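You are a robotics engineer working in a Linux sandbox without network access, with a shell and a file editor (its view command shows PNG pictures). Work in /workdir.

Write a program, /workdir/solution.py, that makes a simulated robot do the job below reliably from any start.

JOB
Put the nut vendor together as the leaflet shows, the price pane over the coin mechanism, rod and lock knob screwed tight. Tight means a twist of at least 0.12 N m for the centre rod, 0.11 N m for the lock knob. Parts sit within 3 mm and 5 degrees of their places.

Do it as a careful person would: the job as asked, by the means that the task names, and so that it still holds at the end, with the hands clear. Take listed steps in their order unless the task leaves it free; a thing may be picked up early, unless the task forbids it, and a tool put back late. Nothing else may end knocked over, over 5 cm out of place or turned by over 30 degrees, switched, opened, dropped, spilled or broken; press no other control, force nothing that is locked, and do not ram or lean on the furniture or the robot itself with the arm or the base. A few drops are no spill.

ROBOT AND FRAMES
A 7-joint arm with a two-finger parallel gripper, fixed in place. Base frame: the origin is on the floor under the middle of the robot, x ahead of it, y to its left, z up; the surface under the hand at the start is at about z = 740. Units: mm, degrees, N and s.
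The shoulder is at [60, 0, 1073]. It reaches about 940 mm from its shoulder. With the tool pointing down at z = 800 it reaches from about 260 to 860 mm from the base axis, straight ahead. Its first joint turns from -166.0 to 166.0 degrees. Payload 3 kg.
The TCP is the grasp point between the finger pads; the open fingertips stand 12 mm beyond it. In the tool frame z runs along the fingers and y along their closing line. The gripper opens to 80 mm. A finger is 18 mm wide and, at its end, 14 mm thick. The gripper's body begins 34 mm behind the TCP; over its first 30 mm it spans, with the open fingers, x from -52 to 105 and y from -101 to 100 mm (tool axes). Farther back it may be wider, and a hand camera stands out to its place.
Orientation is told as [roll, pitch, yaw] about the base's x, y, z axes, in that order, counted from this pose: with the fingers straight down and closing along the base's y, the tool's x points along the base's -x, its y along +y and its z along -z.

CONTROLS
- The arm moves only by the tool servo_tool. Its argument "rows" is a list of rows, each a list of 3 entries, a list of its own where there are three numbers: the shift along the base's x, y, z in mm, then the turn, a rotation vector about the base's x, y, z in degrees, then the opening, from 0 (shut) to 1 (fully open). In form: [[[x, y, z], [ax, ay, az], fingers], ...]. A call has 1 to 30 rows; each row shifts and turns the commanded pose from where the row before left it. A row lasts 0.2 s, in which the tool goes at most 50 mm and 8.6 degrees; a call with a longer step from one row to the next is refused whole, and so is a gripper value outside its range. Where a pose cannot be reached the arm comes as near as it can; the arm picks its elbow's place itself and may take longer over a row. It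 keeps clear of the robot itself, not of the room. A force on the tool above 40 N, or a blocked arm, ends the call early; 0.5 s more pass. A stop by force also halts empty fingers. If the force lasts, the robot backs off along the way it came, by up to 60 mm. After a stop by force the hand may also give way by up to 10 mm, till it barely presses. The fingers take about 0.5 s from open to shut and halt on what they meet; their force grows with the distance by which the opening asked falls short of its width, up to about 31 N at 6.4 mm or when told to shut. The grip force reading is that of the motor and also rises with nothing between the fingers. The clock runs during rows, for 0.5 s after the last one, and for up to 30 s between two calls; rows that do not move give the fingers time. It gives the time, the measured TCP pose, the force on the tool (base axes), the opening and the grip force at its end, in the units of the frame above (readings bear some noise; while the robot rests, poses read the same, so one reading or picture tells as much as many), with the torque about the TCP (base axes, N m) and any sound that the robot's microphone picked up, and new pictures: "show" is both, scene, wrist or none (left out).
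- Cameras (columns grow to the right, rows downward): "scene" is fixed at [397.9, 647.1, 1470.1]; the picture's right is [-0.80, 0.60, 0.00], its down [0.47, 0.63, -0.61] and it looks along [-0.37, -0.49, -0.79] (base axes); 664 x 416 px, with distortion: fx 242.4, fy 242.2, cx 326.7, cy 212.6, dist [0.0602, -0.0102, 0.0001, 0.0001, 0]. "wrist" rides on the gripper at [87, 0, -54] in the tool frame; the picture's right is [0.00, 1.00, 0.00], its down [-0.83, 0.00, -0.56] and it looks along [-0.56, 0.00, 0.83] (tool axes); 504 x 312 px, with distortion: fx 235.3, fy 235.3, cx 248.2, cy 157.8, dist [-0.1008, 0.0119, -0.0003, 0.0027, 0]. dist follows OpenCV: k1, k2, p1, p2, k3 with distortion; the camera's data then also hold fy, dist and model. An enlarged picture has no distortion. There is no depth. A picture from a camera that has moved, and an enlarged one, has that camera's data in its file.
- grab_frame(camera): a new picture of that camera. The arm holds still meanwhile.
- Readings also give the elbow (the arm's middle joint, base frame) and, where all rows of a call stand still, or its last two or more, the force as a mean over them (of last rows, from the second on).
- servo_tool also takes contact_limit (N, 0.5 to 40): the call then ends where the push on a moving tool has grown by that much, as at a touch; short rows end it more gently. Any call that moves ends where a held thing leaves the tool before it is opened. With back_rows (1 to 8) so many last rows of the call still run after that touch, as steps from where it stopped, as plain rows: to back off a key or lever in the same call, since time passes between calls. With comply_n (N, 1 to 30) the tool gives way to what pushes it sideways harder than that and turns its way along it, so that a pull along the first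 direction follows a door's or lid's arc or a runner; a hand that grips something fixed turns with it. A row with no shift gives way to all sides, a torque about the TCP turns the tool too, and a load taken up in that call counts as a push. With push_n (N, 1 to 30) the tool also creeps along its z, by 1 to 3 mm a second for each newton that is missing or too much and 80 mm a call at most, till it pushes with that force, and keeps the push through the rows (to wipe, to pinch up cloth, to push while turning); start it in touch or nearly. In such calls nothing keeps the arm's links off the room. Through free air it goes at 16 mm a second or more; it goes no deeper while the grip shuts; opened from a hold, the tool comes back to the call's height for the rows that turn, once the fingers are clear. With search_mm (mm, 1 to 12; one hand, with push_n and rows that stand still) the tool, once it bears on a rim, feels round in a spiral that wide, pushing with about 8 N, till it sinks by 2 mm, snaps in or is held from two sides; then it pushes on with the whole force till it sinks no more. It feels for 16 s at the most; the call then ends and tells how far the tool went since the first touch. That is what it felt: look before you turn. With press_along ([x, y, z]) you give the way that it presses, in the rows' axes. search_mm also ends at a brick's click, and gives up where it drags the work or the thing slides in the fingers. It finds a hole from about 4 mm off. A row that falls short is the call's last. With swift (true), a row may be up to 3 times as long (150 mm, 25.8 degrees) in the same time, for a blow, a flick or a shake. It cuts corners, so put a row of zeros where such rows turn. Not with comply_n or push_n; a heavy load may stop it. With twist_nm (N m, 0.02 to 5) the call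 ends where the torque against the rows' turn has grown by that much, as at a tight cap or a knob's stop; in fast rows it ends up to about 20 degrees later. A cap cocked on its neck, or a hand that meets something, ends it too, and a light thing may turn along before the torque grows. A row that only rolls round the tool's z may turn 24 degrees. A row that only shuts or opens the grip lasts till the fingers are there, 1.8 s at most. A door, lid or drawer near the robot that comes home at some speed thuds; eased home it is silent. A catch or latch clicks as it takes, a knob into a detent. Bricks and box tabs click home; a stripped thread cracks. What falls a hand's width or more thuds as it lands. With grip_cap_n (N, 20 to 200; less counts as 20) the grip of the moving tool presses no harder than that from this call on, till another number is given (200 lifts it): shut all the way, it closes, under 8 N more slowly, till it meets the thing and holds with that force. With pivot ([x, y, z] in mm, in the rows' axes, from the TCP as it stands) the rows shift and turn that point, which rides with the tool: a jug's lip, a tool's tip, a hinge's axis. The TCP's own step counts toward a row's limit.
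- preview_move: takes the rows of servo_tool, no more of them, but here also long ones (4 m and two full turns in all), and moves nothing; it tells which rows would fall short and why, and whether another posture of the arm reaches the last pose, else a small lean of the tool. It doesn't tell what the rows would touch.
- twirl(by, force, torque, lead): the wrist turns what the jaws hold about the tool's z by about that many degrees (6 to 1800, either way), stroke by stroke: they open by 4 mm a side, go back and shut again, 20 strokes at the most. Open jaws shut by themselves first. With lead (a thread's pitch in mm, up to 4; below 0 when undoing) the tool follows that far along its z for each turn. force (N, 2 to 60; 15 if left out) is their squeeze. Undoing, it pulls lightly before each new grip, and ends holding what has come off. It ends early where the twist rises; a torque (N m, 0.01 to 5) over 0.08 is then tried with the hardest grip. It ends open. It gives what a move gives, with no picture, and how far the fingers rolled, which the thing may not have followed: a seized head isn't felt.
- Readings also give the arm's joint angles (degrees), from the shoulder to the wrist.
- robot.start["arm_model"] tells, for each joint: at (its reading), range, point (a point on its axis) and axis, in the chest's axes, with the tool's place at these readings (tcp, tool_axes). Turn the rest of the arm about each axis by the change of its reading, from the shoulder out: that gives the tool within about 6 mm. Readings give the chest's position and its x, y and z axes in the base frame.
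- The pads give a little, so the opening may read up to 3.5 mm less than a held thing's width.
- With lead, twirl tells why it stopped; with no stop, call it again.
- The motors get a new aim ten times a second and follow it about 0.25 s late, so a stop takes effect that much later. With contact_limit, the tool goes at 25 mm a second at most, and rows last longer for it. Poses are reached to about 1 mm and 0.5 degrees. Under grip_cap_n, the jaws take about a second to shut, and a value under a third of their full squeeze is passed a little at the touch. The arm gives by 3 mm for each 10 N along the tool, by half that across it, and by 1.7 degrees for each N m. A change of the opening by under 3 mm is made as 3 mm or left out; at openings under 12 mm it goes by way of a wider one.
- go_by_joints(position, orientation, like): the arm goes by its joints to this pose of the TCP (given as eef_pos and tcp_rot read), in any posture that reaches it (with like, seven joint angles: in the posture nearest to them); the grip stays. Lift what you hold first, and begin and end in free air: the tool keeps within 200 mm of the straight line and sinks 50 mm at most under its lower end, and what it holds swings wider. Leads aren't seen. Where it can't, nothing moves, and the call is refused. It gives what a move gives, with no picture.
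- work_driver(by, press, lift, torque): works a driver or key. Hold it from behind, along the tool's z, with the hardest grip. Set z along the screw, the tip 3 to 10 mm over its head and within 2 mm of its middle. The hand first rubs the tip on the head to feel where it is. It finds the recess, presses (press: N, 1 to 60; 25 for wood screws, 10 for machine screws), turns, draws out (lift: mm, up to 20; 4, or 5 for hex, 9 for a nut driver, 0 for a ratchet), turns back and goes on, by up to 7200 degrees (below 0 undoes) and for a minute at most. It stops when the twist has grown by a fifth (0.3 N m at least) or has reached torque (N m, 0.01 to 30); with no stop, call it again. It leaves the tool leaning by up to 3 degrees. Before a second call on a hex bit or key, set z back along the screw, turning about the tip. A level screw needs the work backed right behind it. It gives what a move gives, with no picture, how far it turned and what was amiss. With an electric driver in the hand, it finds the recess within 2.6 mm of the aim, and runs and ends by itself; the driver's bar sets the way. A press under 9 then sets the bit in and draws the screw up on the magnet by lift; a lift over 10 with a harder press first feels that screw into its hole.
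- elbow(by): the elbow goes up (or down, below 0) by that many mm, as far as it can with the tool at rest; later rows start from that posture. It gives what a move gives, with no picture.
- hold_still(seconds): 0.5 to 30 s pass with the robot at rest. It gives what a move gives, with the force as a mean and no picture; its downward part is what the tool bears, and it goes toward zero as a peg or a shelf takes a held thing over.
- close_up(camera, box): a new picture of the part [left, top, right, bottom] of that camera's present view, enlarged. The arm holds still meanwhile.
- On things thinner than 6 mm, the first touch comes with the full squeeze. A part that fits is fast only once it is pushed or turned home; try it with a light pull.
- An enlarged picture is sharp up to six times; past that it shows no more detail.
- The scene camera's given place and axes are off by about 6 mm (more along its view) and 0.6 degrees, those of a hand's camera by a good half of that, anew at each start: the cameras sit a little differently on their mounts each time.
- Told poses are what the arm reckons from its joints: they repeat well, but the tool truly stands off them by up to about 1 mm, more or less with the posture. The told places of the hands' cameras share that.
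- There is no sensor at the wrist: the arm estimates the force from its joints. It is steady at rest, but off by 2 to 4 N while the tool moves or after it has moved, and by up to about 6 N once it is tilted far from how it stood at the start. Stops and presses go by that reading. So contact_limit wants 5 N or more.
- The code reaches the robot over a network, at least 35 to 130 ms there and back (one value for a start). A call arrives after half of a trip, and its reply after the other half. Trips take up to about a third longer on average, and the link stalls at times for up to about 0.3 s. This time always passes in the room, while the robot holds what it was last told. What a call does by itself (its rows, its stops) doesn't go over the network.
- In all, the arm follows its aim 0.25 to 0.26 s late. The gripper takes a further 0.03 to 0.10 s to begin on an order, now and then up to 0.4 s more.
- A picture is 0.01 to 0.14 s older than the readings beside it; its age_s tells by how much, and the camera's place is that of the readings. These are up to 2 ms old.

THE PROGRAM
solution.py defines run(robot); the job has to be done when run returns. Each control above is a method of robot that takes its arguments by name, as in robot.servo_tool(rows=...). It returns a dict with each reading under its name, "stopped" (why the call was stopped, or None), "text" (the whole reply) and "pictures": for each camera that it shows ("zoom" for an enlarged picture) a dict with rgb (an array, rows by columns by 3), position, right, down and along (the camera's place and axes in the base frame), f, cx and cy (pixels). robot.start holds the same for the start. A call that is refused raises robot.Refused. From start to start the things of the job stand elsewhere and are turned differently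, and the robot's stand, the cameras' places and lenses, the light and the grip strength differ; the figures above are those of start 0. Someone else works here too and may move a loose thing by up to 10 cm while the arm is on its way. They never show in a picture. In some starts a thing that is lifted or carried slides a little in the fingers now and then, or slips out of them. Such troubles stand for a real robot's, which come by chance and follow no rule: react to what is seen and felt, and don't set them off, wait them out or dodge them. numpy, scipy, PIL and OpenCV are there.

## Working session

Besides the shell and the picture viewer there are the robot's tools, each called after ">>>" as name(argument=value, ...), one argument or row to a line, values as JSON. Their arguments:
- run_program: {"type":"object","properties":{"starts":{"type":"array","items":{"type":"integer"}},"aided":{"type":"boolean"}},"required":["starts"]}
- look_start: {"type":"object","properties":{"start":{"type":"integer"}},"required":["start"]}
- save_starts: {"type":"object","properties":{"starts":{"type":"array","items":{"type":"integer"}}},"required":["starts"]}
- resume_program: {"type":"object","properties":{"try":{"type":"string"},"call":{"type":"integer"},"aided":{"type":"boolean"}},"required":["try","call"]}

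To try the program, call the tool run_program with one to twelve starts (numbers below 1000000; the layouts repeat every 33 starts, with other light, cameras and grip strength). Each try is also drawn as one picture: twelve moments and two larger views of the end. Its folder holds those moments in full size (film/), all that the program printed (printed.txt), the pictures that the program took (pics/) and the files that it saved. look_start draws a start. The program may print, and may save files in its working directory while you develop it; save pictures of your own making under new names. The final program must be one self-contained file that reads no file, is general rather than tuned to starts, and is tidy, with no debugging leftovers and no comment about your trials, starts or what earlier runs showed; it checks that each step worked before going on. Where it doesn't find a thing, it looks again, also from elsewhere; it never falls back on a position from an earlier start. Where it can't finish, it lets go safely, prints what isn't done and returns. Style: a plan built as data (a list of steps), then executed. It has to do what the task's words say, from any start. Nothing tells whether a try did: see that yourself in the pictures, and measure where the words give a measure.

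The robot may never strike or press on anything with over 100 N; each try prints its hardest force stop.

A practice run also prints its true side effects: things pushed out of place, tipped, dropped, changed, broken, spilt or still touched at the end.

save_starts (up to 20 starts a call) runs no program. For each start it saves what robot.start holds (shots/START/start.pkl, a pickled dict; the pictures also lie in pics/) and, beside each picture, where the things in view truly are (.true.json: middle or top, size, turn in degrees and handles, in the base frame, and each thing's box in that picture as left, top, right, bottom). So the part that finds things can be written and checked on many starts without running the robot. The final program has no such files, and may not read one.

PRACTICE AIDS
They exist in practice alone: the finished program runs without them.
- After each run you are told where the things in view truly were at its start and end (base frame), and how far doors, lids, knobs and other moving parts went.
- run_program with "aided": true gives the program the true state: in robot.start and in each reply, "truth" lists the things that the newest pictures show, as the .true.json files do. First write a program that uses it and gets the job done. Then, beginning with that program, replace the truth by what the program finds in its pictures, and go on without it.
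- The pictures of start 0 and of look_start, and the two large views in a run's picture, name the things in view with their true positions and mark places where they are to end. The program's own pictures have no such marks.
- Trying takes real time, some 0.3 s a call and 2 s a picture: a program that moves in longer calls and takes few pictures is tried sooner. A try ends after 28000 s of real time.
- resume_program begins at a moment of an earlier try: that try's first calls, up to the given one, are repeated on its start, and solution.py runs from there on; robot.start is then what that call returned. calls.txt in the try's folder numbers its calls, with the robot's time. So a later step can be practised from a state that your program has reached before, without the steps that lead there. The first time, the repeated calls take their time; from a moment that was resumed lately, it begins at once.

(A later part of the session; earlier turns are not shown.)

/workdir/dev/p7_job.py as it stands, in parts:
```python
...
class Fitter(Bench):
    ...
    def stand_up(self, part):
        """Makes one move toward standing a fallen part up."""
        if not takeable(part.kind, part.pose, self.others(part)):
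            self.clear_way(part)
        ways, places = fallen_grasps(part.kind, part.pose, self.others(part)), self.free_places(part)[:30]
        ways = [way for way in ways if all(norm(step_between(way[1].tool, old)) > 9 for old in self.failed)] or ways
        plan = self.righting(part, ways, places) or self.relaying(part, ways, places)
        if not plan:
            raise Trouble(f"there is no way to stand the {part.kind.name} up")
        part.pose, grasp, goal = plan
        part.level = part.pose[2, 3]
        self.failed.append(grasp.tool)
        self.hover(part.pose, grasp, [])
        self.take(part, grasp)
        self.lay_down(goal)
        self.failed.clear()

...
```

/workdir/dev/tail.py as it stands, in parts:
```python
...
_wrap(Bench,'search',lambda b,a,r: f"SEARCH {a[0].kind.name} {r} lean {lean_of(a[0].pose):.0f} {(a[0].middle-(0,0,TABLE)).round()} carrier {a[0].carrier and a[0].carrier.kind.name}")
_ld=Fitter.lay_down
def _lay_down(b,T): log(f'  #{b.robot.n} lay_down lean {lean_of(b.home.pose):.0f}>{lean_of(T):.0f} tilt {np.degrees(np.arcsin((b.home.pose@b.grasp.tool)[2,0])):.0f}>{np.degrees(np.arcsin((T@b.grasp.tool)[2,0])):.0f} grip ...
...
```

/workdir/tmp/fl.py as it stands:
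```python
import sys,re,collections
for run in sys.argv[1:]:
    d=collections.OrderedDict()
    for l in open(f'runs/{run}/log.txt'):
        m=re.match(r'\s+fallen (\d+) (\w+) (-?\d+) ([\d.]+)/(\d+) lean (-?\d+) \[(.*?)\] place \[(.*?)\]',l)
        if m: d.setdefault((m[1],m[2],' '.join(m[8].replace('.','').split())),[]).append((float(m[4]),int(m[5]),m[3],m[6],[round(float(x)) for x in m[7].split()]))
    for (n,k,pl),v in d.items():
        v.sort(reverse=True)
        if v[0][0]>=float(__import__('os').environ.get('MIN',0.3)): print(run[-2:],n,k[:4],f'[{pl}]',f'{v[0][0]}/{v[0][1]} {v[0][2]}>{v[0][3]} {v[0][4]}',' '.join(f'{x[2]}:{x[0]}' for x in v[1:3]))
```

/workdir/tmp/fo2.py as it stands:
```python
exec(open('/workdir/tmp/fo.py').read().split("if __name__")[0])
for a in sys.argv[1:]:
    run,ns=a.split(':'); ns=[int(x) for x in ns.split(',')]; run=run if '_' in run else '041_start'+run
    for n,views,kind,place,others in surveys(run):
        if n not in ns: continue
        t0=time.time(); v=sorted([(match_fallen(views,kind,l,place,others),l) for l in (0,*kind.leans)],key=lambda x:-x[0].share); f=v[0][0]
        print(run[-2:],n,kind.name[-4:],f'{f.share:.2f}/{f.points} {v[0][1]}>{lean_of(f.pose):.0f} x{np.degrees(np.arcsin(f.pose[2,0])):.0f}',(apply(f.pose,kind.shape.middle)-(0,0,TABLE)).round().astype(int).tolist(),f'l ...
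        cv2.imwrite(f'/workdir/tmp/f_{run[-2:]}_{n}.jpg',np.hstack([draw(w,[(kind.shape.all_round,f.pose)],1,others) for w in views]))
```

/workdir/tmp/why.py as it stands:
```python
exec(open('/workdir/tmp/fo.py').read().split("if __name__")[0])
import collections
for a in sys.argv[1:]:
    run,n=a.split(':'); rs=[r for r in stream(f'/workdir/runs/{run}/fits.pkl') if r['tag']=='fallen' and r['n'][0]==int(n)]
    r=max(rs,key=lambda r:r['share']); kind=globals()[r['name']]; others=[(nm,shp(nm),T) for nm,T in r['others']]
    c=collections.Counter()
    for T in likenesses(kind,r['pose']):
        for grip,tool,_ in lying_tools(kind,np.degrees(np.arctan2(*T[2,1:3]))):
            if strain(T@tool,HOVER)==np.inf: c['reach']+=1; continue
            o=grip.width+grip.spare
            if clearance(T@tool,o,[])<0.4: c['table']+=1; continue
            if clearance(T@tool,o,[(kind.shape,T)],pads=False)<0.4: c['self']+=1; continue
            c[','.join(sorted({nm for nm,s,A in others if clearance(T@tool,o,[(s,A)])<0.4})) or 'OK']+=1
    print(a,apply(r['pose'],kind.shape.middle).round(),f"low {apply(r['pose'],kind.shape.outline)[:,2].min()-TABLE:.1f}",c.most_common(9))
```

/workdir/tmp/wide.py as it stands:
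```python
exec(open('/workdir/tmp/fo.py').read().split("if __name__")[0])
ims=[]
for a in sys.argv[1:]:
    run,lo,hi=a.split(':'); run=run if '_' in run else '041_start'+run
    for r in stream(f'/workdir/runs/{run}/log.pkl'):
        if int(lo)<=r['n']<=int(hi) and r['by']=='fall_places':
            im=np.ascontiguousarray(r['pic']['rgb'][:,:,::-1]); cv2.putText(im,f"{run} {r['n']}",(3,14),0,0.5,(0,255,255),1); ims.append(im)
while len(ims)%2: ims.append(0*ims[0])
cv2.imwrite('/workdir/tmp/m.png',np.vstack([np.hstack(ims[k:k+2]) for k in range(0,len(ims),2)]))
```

>>> run_program(
  starts=[2,6,8,12],
  aided=true,
)

```text
start 2: the program ran to its end; ended at 1616 s after 408 calls; force stops 0; side effects: none; picture: runs/042_start2/film.png
truly, at the start (base frame, mm): coin drawer middle [844.0, 381.0, 775.0], turned -62.0 degrees; coin mechanism middle [641.0, -45.0, 762.0], turned -2.0 degrees; hopper deck middle [501.0, 476.0, 761.0], turned -144.0 degrees; portion wheel middle [326.0, 302.0, 752.0], turned 50.0 degrees; portion sleeve middle [348.0, 465.0, 750.0], turned -132.0 degrees; portion sleeve middle [163.0, 446.0, 750.0], turned -113.0 degrees; portion sleeve middle [150.0, 560.0, 750.0], turned -8.0 degrees; chute cover middle [264.0, 409.0, 750.0], turned 56.0 degrees; corner post middle [791.0, 0.0, 800.0], turned -26.0 degrees; corner post middle [841.0, -24.0, 800.0], turned -26.0 degrees; corner post middle [812.0, 45.0, 800.0], turned -26.0 degrees; corner post middle [863.0, 21.0, 800.0], turned -26.0 degrees; clear pane middle [734.0, 184.0, 791.0], turned -43.0 degrees; clear pane middle [710.0, 157.0, 791.0], turned -43.0 degrees; clear pane middle [685.0, 131.0, 791.0], turned -43.0 degrees; price pane middle [660.0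, 105.0, 791.0], turned -43.0 degrees
truly, at the end (base frame, mm): coin drawer middle [844.0, 381.0, 775.0], turned -62.0 degrees; coin mechanism middle [177.0, -24.0, 71.0], turned -35.0 degrees; hopper deck middle [501.0, 476.0, 761.0], turned -144.0 degrees; portion wheel middle [326.0, 302.0, 752.0], turned 50.0 degrees; portion sleeve middle [348.0, 465.0, 750.0], turned -132.0 degrees; portion sleeve middle [195.0, 505.0, 750.0], turned 94.0 degrees; portion sleeve middle [150.0, 560.0, 750.0], turned -8.0 degrees; chute cover middle [264.0, 409.0, 750.0], turned 56.0 degrees; corner post middle [791.0, 0.0, 800.0], turned -26.0 degrees; corner post middle [827.0, 16.0, 815.0], turned -22.0 degrees; corner post middle [813.0, 45.0, 800.0], turned -25.0 degrees; corner post middle [863.0, 21.0, 800.0], turned -26.0 degrees; clear pane middle [734.0, 184.0, 791.0], turned -43.0 degrees; clear pane middle [710.0, 157.0, 791.0], turned -43.0 degrees; clear pane middle [685.0, 131.0, 791.0], turned -43.0 degrees; price pane middle [660.0, 105.0, 791.0], turned -43.0 degrees
sleeve calls 70-103
hanism calls 113-190
re rod FAILED
post FAILED
post calls 288-300
post calls 309-408

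start 6: the program ran to its end; ended at 1555 s after 470 calls; force stops 0; side effects: vd coin on the floor; picture: runs/042_start6/film.png
truly, at the start (base frame, mm): coin drawer middle [431.0, -363.0, 775.0], turned -55.0 degrees; coin mechanism middle [319.0, -450.0, 762.0], turned -32.0 degrees; hopper deck middle [591.0, 53.0, 761.0], turned 179.0 degrees; portion wheel middle [303.0, -227.0, 752.0], turned 6.0 degrees; portion sleeve middle [437.0, 14.0, 750.0], turned -106.0 degrees; portion sleeve middle [392.0, 124.0, 750.0], turned 16.0 degrees; portion sleeve middle [404.0, 200.0, 750.0], turned 123.0 degrees; chute cover middle [278.0, 322.0, 750.0], turned 171.0 degrees; corner post middle [510.0, -493.0, 800.0], turned -92.0 degrees; corner post middle [508.0, -549.0, 800.0], turned -92.0 degrees; corner post middle [560.0, -495.0, 800.0], turned -92.0 degrees; corner post middle [558.0, -551.0, 800.0], turned -92.0 degrees; clear pane middle [668.0, -332.0, 791.0], turned -96.0 degrees; clear pane middle [632.0, -328.0, 791.0], turned -96.0 degrees; clear pane middle [596.0, -325.0, 791.0], turned -96.0 degrees; price pane middle [560.0, -321.0, 791.0], turned -96.0 degrees
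truly, at the end (base frame, mm): coin drawer middle [431.0, -363.0, 775.0], turned -55.0 degrees; hopper deck middle [591.0, 53.0, 761.0], turned 179.0 degrees; portion wheel middle [303.0, -227.0, 752.0], turned 6.0 degrees; portion sleeve middle [437.0, 14.0, 750.0], turned -106.0 degrees; portion sleeve middle [399.0, 338.0, 750.0], turned -154.0 degrees; portion sleeve middle [402.0, 203.0, 750.0], turned 125.0 degrees; chute cover middle [278.0, 322.0, 750.0], turned 171.0 degrees; corner post middle [519.0, -428.0, 795.0], turned -88.0 degrees; corner post middle [516.0, -514.0, 815.0], turned -89.0 degrees; corner post middle [560.0, -495.0, 800.0], turned -98.0 degrees; corner post middle [558.0, -551.0, 800.0], turned -92.0 degrees; clear pane middle [668.0, -332.0, 791.0], turned -96.0 degrees; clear pane middle [632.0, -328.0, 791.0], turned -96.0 degrees; clear pane middle [596.0, -325.0, 791.0], turned -96.0 degrees; price pane middle [560.0, -321.0, 791.0], turned -96.0 degrees; vendor lid middle [562.0, 280.0, 751.0], turned -171.0 degrees
k knob calls 82-171
sleeve calls 182-226
hanism calls 236-318
re rod calls 327-350
post calls 359-434
post calls 443-449
post calls 458-470

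start 8: the program ran to its end; ended at 1354 s after 417 calls; force stops 0; side effects: vd coin on the floor; picture: runs/042_start8/film.png
truly, at the start (base frame, mm): coin drawer middle [590.0, -28.0, 775.0], turned -116.0 degrees; coin mechanism middle [616.0, -138.0, 762.0], turned -135.0 degrees; hopper deck middle [489.0, 410.0, 761.0], turned -155.0 degrees; portion wheel middle [424.0, 60.0, 752.0], turned 153.0 degrees; portion sleeve middle [401.0, 319.0, 750.0], turned -132.0 degrees; portion sleeve middle [419.0, 558.0, 750.0], turned 114.0 degrees; portion sleeve middle [369.0, 198.0, 750.0], turned 7.0 degrees; chute cover middle [310.0, 281.0, 750.0], turned 134.0 degrees; corner post middle [744.0, -86.0, 800.0], turned -27.0 degrees; corner post middle [794.0, -111.0, 800.0], turned -27.0 degrees; corner post middle [767.0, -41.0, 800.0], turned -27.0 degrees; corner post middle [817.0, -67.0, 800.0], turned -27.0 degrees; clear pane middle [799.0, 187.0, 791.0], turned -44.0 degrees; clear pane middle [774.0, 161.0, 791.0], turned -44.0 degrees; clear pane middle [748.0, 135.0, 791.0], turned -44.0 degrees; price pane middle [723.0, 109.0, 791.0], turned -44.0 degrees
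truly, at the end (base frame, mm): coin drawer middle [590.0, -28.0, 775.0], turned -116.0 degrees; hopper deck middle [489.0, 410.0, 761.0], turned -155.0 degrees; portion wheel middle [458.0, 35.0, 752.0], turned 170.0 degrees; portion sleeve middle [401.0, 319.0, 750.0], turned -132.0 degrees; portion sleeve middle [419.0, 558.0, 750.0], turned 114.0 degrees; portion sleeve middle [95.0, 404.0, 750.0], turned 175.0 degrees; chute cover middle [310.0, 281.0, 750.0], turned 134.0 degrees; corner post middle [717.0, -19.0, 795.0], turned -21.0 degrees; corner post middle [778.0, -73.0, 815.0], turned -24.0 degrees; corner post middle [767.0, -41.0, 800.0], turned -21.0 degrees; corner post middle [817.0, -67.0, 800.0], turned -27.0 degrees; clear pane middle [799.0, 187.0, 791.0], turned -44.0 degrees; clear pane middle [774.0, 161.0, 791.0], turned -44.0 degrees; clear pane middle [748.0, 135.0, 791.0], turned -44.0 degrees; price pane middle [723.0, 109.0, 791.0], turned -44.0 degrees; vendor lid middle [280.0, 486.0, 751.0], turned 177.0 degrees
k knob calls 77-147
sleeve calls 157-237
hanism calls 247-316
re rod calls 326-332
post calls 341-353
post calls 362-368
post calls 377-417

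start 12: the program ran to its end; ended at 1695 s after 466 calls; force stops 0; side effects: vd rod on the floor; picture: runs/042_start12/film.png
truly, at the start (base frame, mm): coin drawer middle [394.0, -662.0, 775.0], turned 170.0 degrees; coin mechanism middle [56.0, -827.0, 762.0], turned -161.0 degrees; hopper deck middle [516.0, -373.0, 761.0], turned 96.0 degrees; portion wheel middle [259.0, -148.0, 752.0], turned 164.0 degrees; portion sleeve middle [156.0, -257.0, 750.0], turned -119.0 degrees; portion sleeve middle [425.0, 19.0, 750.0], turned 2.0 degrees; portion sleeve middle [366.0, -19.0, 750.0], turned -57.0 degrees; chute cover middle [450.0, -117.0, 750.0], turned -57.0 degrees; corner post middle [55.0, -617.0, 800.0], turned -133.0 degrees; corner post middle [17.0, -658.0, 800.0], turned -133.0 degrees; corner post middle [92.0, -651.0, 800.0], turned -133.0 degrees; corner post middle [53.0, -692.0, 800.0], turned -133.0 degrees; clear pane middle [205.0, -560.0, 791.0], turned -129.0 degrees; clear pane middle [177.0, -537.0, 791.0], turned -129.0 degrees; clear pane middle [149.0, -514.0, 791.0], turned -129.0 degrees; price pane middle [121.0, -492.0, 791.0], turned -129.0 degrees
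truly, at the end (base frame, mm): coin drawer middle [394.0, -662.0, 775.0], turned 170.0 degrees; coin mechanism middle [245.0, -816.0, 762.0], turned -159.0 degrees; hopper deck middle [516.0, -373.0, 761.0], turned 96.0 degrees; portion wheel middle [259.0, -148.0, 752.0], turned 164.0 degrees; portion sleeve middle [153.0, -218.0, 750.0], turned -129.0 degrees; portion sleeve middle [425.0, 19.0, 750.0], turned 2.0 degrees; portion sleeve middle [366.0, -19.0, 750.0], turned -57.0 degrees; chute cover middle [450.0, -117.0, 750.0], turned -57.0 degrees; corner post middle [178.0, -670.0, 795.0], turned 10.0 degrees; corner post middle [18.0, -514.0, 747.0], turned 117.0 degrees; corner post middle [-24.0, -474.0, 795.0], turned 171.0 degrees; corner post middle [60.0, -401.0, 795.0], turned -89.0 degrees; clear pane middle [205.0, -560.0, 791.0], turned -129.0 degrees; clear pane middle [177.0, -537.0, 791.0], turned -129.0 degrees; clear pane middle [149.0, -514.0, 791.0], turned -129.0 degrees; price pane middle [121.0, -492.0, 791.0], turned -129.0 degrees
k knob calls 77-145
sleeve calls 155-167
hanism calls 178-196
re rod calls 205-300
post FAILED
post calls 422-428
post calls 437-466
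```

```bash
cd /workdir; for s in 2 6 8 12; do echo == $s; grep -E "RESULT|SEARCH|lay_down|TROUBLE|ASIDE" runs/042_start$s/log.txt | grep -v "robot refused" | cut -c1-100 | sed 's/  */ /g; s/search SEARCH//; s/carrier None//; s/TROUBLE/T/; s/there is no way to stand the/noway/; s/lay_down//; s/ at \[.*//; s/RESULT/=/' | uniq | tr '\n' ';' | sed 's/;= \([^;]*\);/; = \1\n/g'; done
```

```text
== 2
 #86  sleeve True lean 79 [187. 618. 13.] ; #91  lean 79>10 tilt -24>45 grip (0, 0, 15); #103  sleeve True lean 0 [195. 506. 10.] ; = sleeve calls 70-103 [195.3 506.2 0. ] 0
 #190  coin mechanism False lean 0 [654. -97. 22.] ; = coin mechanism calls 113-190 [652.7 -97.1 0. ] 0
 #217  centre rod True lean 90 [665. 104. 26.] ;T noway centre rod up; #225  centre rod True lean 90 [664. 103. 27.] ;T noway centre rod up; #239  centre rod True lean 90 [666. 105. 23.] ;T noway centre rod up; #247  centre rod True lean 91 [665. 105. 23.] ;T noway centre rod up; #267  centre rod True lean 90 [665. 103. 27.] ;T noway centre rod up; = centre rod FAILED [624.6 140.3 26.9] 90
T the fingers do not get down to the post; = post FAILED [790.7 -0.2 5.2] 0
 #300  post True lean 0 [813. 45. 59.] ; = post calls 288-300 [812.7 44.8 4.4] 0
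 #408  post False lean 0 [793. 75. 55.] ; = post calls 309-408 [793.5 74.8 0. ] 0
== 6
 #171  lock knob False lean 0 [ 688. -562. 10.] ; = lock knob calls 82-171 [ 687.5 -561.8 0. ] 0
 #202  sleeve True lean 79 [446. 182. 13.] ; #207  lean 79>10 tilt 46>-23 grip (0, 0, 15); #226  sleeve True lean 0 [398. 338. 10.] ; = sleeve calls 182-226 [398.3 338.3 0. ] 0
 #318  coin mechanism False lean 0 [ 279. -438. 22.] ; = coin mechanism calls 236-318 [ 279.9 -436.8 0. ] 0
 #333  centre rod True lean -10 [ 454. -512. 59.] ; #339  lean -10>0 tilt -9>0 grip (0, 0, 80); #350  centre rod True lean 0 [ 330. -579. 55.] ; = centre rod calls 327-350 [ 330.2 -579.1 0. ] 0
 #434  post False lean 0 [ 520. -353. 55.] ; = post calls 359-434 [ 519.6 -352.8 0. ] 0
 #449  post True lean 0 [ 559. -494. 60.] carrier post rack; = post calls 443-449 [ 559.5 -493.7 5.4] 0
 #470  post True lean 0 [ 519. -427. 55.] ; = post calls 458-470 [ 519.3 -426.7 0. ] 0
== 8
 #93  lock knob True lean -179 [ 758. -206. 10.] ; #99  lean 179>-112 tilt -24>44 grip (0, 0, 11); #111  lock knob True lean 90 [188. 346. 13.] ;T the arm cannot get to its goal; #128  lock knob True lean 93 [188. 347. 14.] ; #133  lean 93>30 tilt -24>39 grip (0, 0, 11); #147  lock knob True lean 0 [181. 334. 10.] ; = lock knob calls 77-147 [181.4 334. 0. ] 0
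 #173  sleeve True lean 78 [413. 132. 13.] ; #189 set_aside ASIDE wheel True [458. 35. 752.];T the fingers do not get down to the sleeve; #200  sleeve True lean 78 [413. 132. 13.] ;T the fingers do not get down to the sleeve; #212  sleeve True lean 78 [413. 131. 13.] ; #217  lean 78>20 tilt -14>44 grip (0, 0, 15); #237  sleeve True lean 0 [ 96. 405. 10.] ; = sleeve calls 157-237 [ 96. 404.9 0. ] 0
 #316  coin mechanism False lean 0 [ 583. -176. 22.] ; = coin mechanism calls 247-316 [ 583.6 -177.2 0. ] 0
 #332  centre rod True lean 0 [ 747. -143. 59.] carrier post rack; = centre rod calls 326-332 [ 747.3 -143. 3.7] 0
 #353  post True lean 0 [718. -18. 55.] ; = post calls 341-353 [717.7 -17.8 0. ] 0
 #368  post True lean 0 [768. -40. 60.] carrier post rack; = post calls 362-368 [768. -40.3 4.7] 0
 #417  post True lean 0 [778. -73. 75.] ; = post calls 377-417 [778.3 -72.6 19.6] 0
== 12
 #91  lock knob True lean -178 [ 146. -322. 10.] ; #97  lean -178>112 tilt -24>45 grip (0, 0, 11); #114  lock knob True lean 93 [ 391. -237. 13.] ;T the fingers do not get down to the lock knob; #126  lock knob True lean 93 [ 391. -237. 14.] ; #131  lean 93>30 tilt -24>39 grip (0, 0, 11); #145  lock knob True lean 0 [ 388. -228. 10.] ; = lock knob calls 77-145 [ 387.8 -228.2 0. ] 0
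 #167  sleeve True lean 0 [ 153. -217. 10.] ; = sleeve calls 155-167 [ 153.3 -217.1 0. ] 0
 #196  coin mechanism True lean 0 [ 246. -816. 22.] ; = coin mechanism calls 178-196 [ 245.9 -816.7 0. ] 0
 #300  centre rod False lean 0 [ -0. -603. 60.] carrier post rack; = centre rod calls 205-300 [ -0.1 -603.4 5. ] 0
 #339  post True lean 90 [ 88. -623. 27.] ; #356 set_aside ASIDE post True [ -23. -473. 795.]; #374 set_aside ASIDE post True [ 60. -400. 795.];T noway post up; #382  post True lean 90 [ 88. -622. 27.] ;T noway post up; #390  post True lean 90 [ 88. -622. 27.] ;T noway post up; #398  post True lean 90 [ 88. -623. 27.] ;T noway post up; #408  post True lean 90 [ 88. -623. 27.] ;T noway post up; = post FAILED [ 45. -657.2 26.9] 90
 #428  post True lean 0 [ -24. -474. 55.] ; = post calls 422-428 [ -23.7 -474. 0. ] 0
 #449  post True lean 90 [ 88. -623. 26.] ; #454  lean 90>0 tilt 46>-44 grip (0, 0, 84); #466  post True lean 0 [ 178. -669. 55.] ; = post calls 437-466 [ 178.2 -669.3 0. ] 0
```

```bash
cd /workdir && python3 tmp/why.py 042_start12:378 042_start12:404; for x in 8:191 8:202 12:116 2:269; do s=${x%:*}; n=${x#*:}; grep -B3 -m3 -A0 "do not get down" runs/042_start$s/log.txt >/dev/null; awk -v n=$n '$1>=n-2 && $1<=n+4' runs/042_start$s/arm.txt | grep -E "close_on" | cut -c1-260 | sed 's/servo_tool//; s/q\[[^]]*\]//' ; done; grep -B4 "cannot get to its goal" runs/042_start8/log.txt | cut -c1-140; awk '$1>=112 && $1<=120' runs/042_start8/arm.txt | cut -c1-330 | head -5; python3 tmp/wide.py 042_start6:82:171 042_start2:309:408
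```

```text
042_start12:378 [  88. -622.  767.] low 19.1 [('POST', 69), ('PANE', 46), ('table', 24), ('PANE,POST', 19), ('self', 18), ('BODY,PANE', 14), ('OK', 2)]
192 505.2 take/close_on  9 at[409.1, 130.7, 788.1] rot[0.4, -23.5, 12.2]  F[-0.3, -1.8, 0.7] M[0.27, -0.21, 0.15] w39.1 out of reach, approached as far as the arm can: row 3 (row 3: joint 6 at its end (1 is at the shou
202 547.9 take/close_on  9 at[409.5, 130.7, 783.3] rot[0.0, 45.7, -167.7]  F[-0.8, -0.5, 0.3] M[0.08, -0.26, 0.04] w39.1 out of reach, approached as far as the arm can: row 4 (row 4: joint 5 at its end (1 is at th
116 303.1 take/close_on  9 at[390.2, -235.6, 786.4] rot[-0.2, 46.0, 144.9]  F[-0.2, -0.7, 1.3] M[0.17, 0.22, 0.11] w39.3 out of reach, approached as far as the arm can: row 5 (row 5: joint 5 at its end (1 is at the
    107 match_fallen ? 0.27/142 at [189.2 349.3 759.1] 145.2 d [ 6.09 10.96 -0.02] [0. 0. 0.]
    fallen 107 KNOB 180 0.36/572 lean 173 [188.9 348.8  10.9] place [183. 338.   0.]
  #111 search SEARCH lock knob True lean 90 [188. 346.  13.] carrier None
  #114 unwind [ 33.  -8.  48. 114. -21. 110. -37.]
TROUBLE the arm cannot get to its goal
112 273.4 dip_to/travel servo_tool 21 at[188.1, 347.3, 810.5] rot[0.3, 46.0, -111.0] q[144, -64, -114, 165, -164, 47, -84] F[1.6, 0.0, 0.0] M[0.1, -0.21, 0.1] w38.4 out of reach, approached as far as the arm can: row 21 (row 21: joint 5 at its end (1 is at the shoulder); short by 8.0 mm and 0.0 degrees) | joints allow a turn abo
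113 274.9 g/unwind servo_tool 12 at[189.7, 353.9, 896.7] rot[0.0, 45.9, -111.3] q[132, -59, -93, 169, -143, 41, -92] F[0.9, -0.1, -2.3] M[0.25, -0.25, 0.13] w38.4 out of reach, approached as far as the arm can: row 5 (row 5: the arm would meet the robot's body; short by 35.0 mm and 0.0 degrees) | joints allow a turn about the to
114 279.7 g/unwind go_by_joints 0 at[196.7, 372.3, 1160.0] rot[-0.2, 46.0, 114.5] q[33, -8, 48, 114, -21, 110, -37] F[1.1, 1.4, -0.4] M[0.09, 0.09, -0.06] w38.4 
115 286.7 dip_to/travel servo_tool 30 at[188.0, 345.4, 815.4] rot[0.5, 46.1, -110.9] q[148, -52, -111, 164, -164, 43, -72] F[1.7, -0.2, -0.3] M[0.2, -0.19, -0.04] w38.4 joints allow a turn about the tool's z of: [230.0, -140.0]
116 287.5 dip_to/travel servo_tool 1 at[188.4, 345.9, 811.0] rot[0.4, 46.0, -111.0] q[142, -66, -115, 165, -164, 48, -88] F[0.8, -0.6, 0.3] M[-0.01, -0.25, 0.19] w38.4 out of reach, approached as far as the arm can: row 1 (row 1: joint 5 at its end (1 is at the shoulder); short by 8.0 mm and 0.0 degrees) | joints allow a turn abTraceback (most recent call last):
  File "/workdir/tmp/why.py", line 5, in <module>
    r=max(rs,key=lambda r:r['share']); kind=globals()[r['name']]; others=[(nm,shp(nm),T) for nm,T in r['others']]
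ValueError: max() iterable argument is empty
```

View /workdir/tmp/m.png

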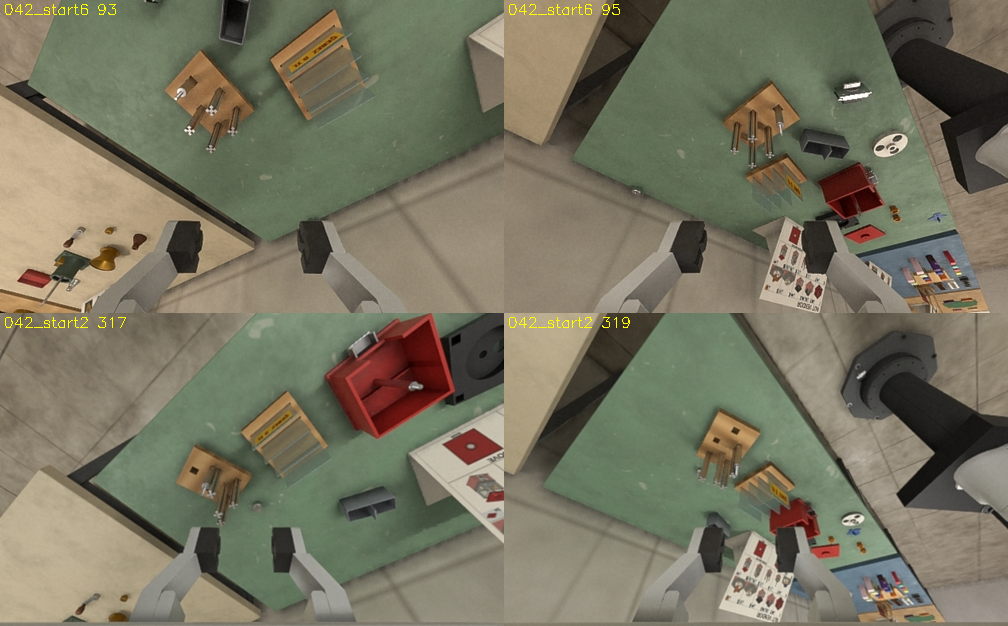

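```bash
cd /workdir; ls; wc -l dev/*.py; cat build.sh
```

```text
__pycache__
build.sh
dev
last.txt
pics
resume.txt
runs
sheet.sh
shots
solution.py
start0
tmp
tools_mont.py
    37 dev/cal.py
   106 dev/core.py
    27 dev/dry.py
    38 dev/mk.py
    10 dev/off.py
   226 dev/p1_geom.py
   239 dev/p2_vision.py
   131 dev/p3_parts.py
   213 dev/p4_arm.py
   498 dev/p5_bench.py
   193 dev/p6_grasp.py
   566 dev/p7_job.py
    35 dev/synth.py
    14 dev/t_cal.py
    32 dev/t_drop.py
    17 dev/t_job.py
    11 dev/t_pane.py
     6 dev/t_stock.py
    12 dev/t_tight.py
    16 dev/t_x.py
   132 dev/tail.py
    12 dev/vl.py
    42 dev/xl.py
  2613 total
#!/bin/bash
# build.sh [test file]: dev build; build.sh final: clean build
cd /workdir/dev
if [ "$1" = final ]; then cat p[0-9]_*.py > ../solution.py; else cat p[0-9]_*.py tail.py $@ > ../solution.py; fi
python3 -m py_compile ../solution.py
```

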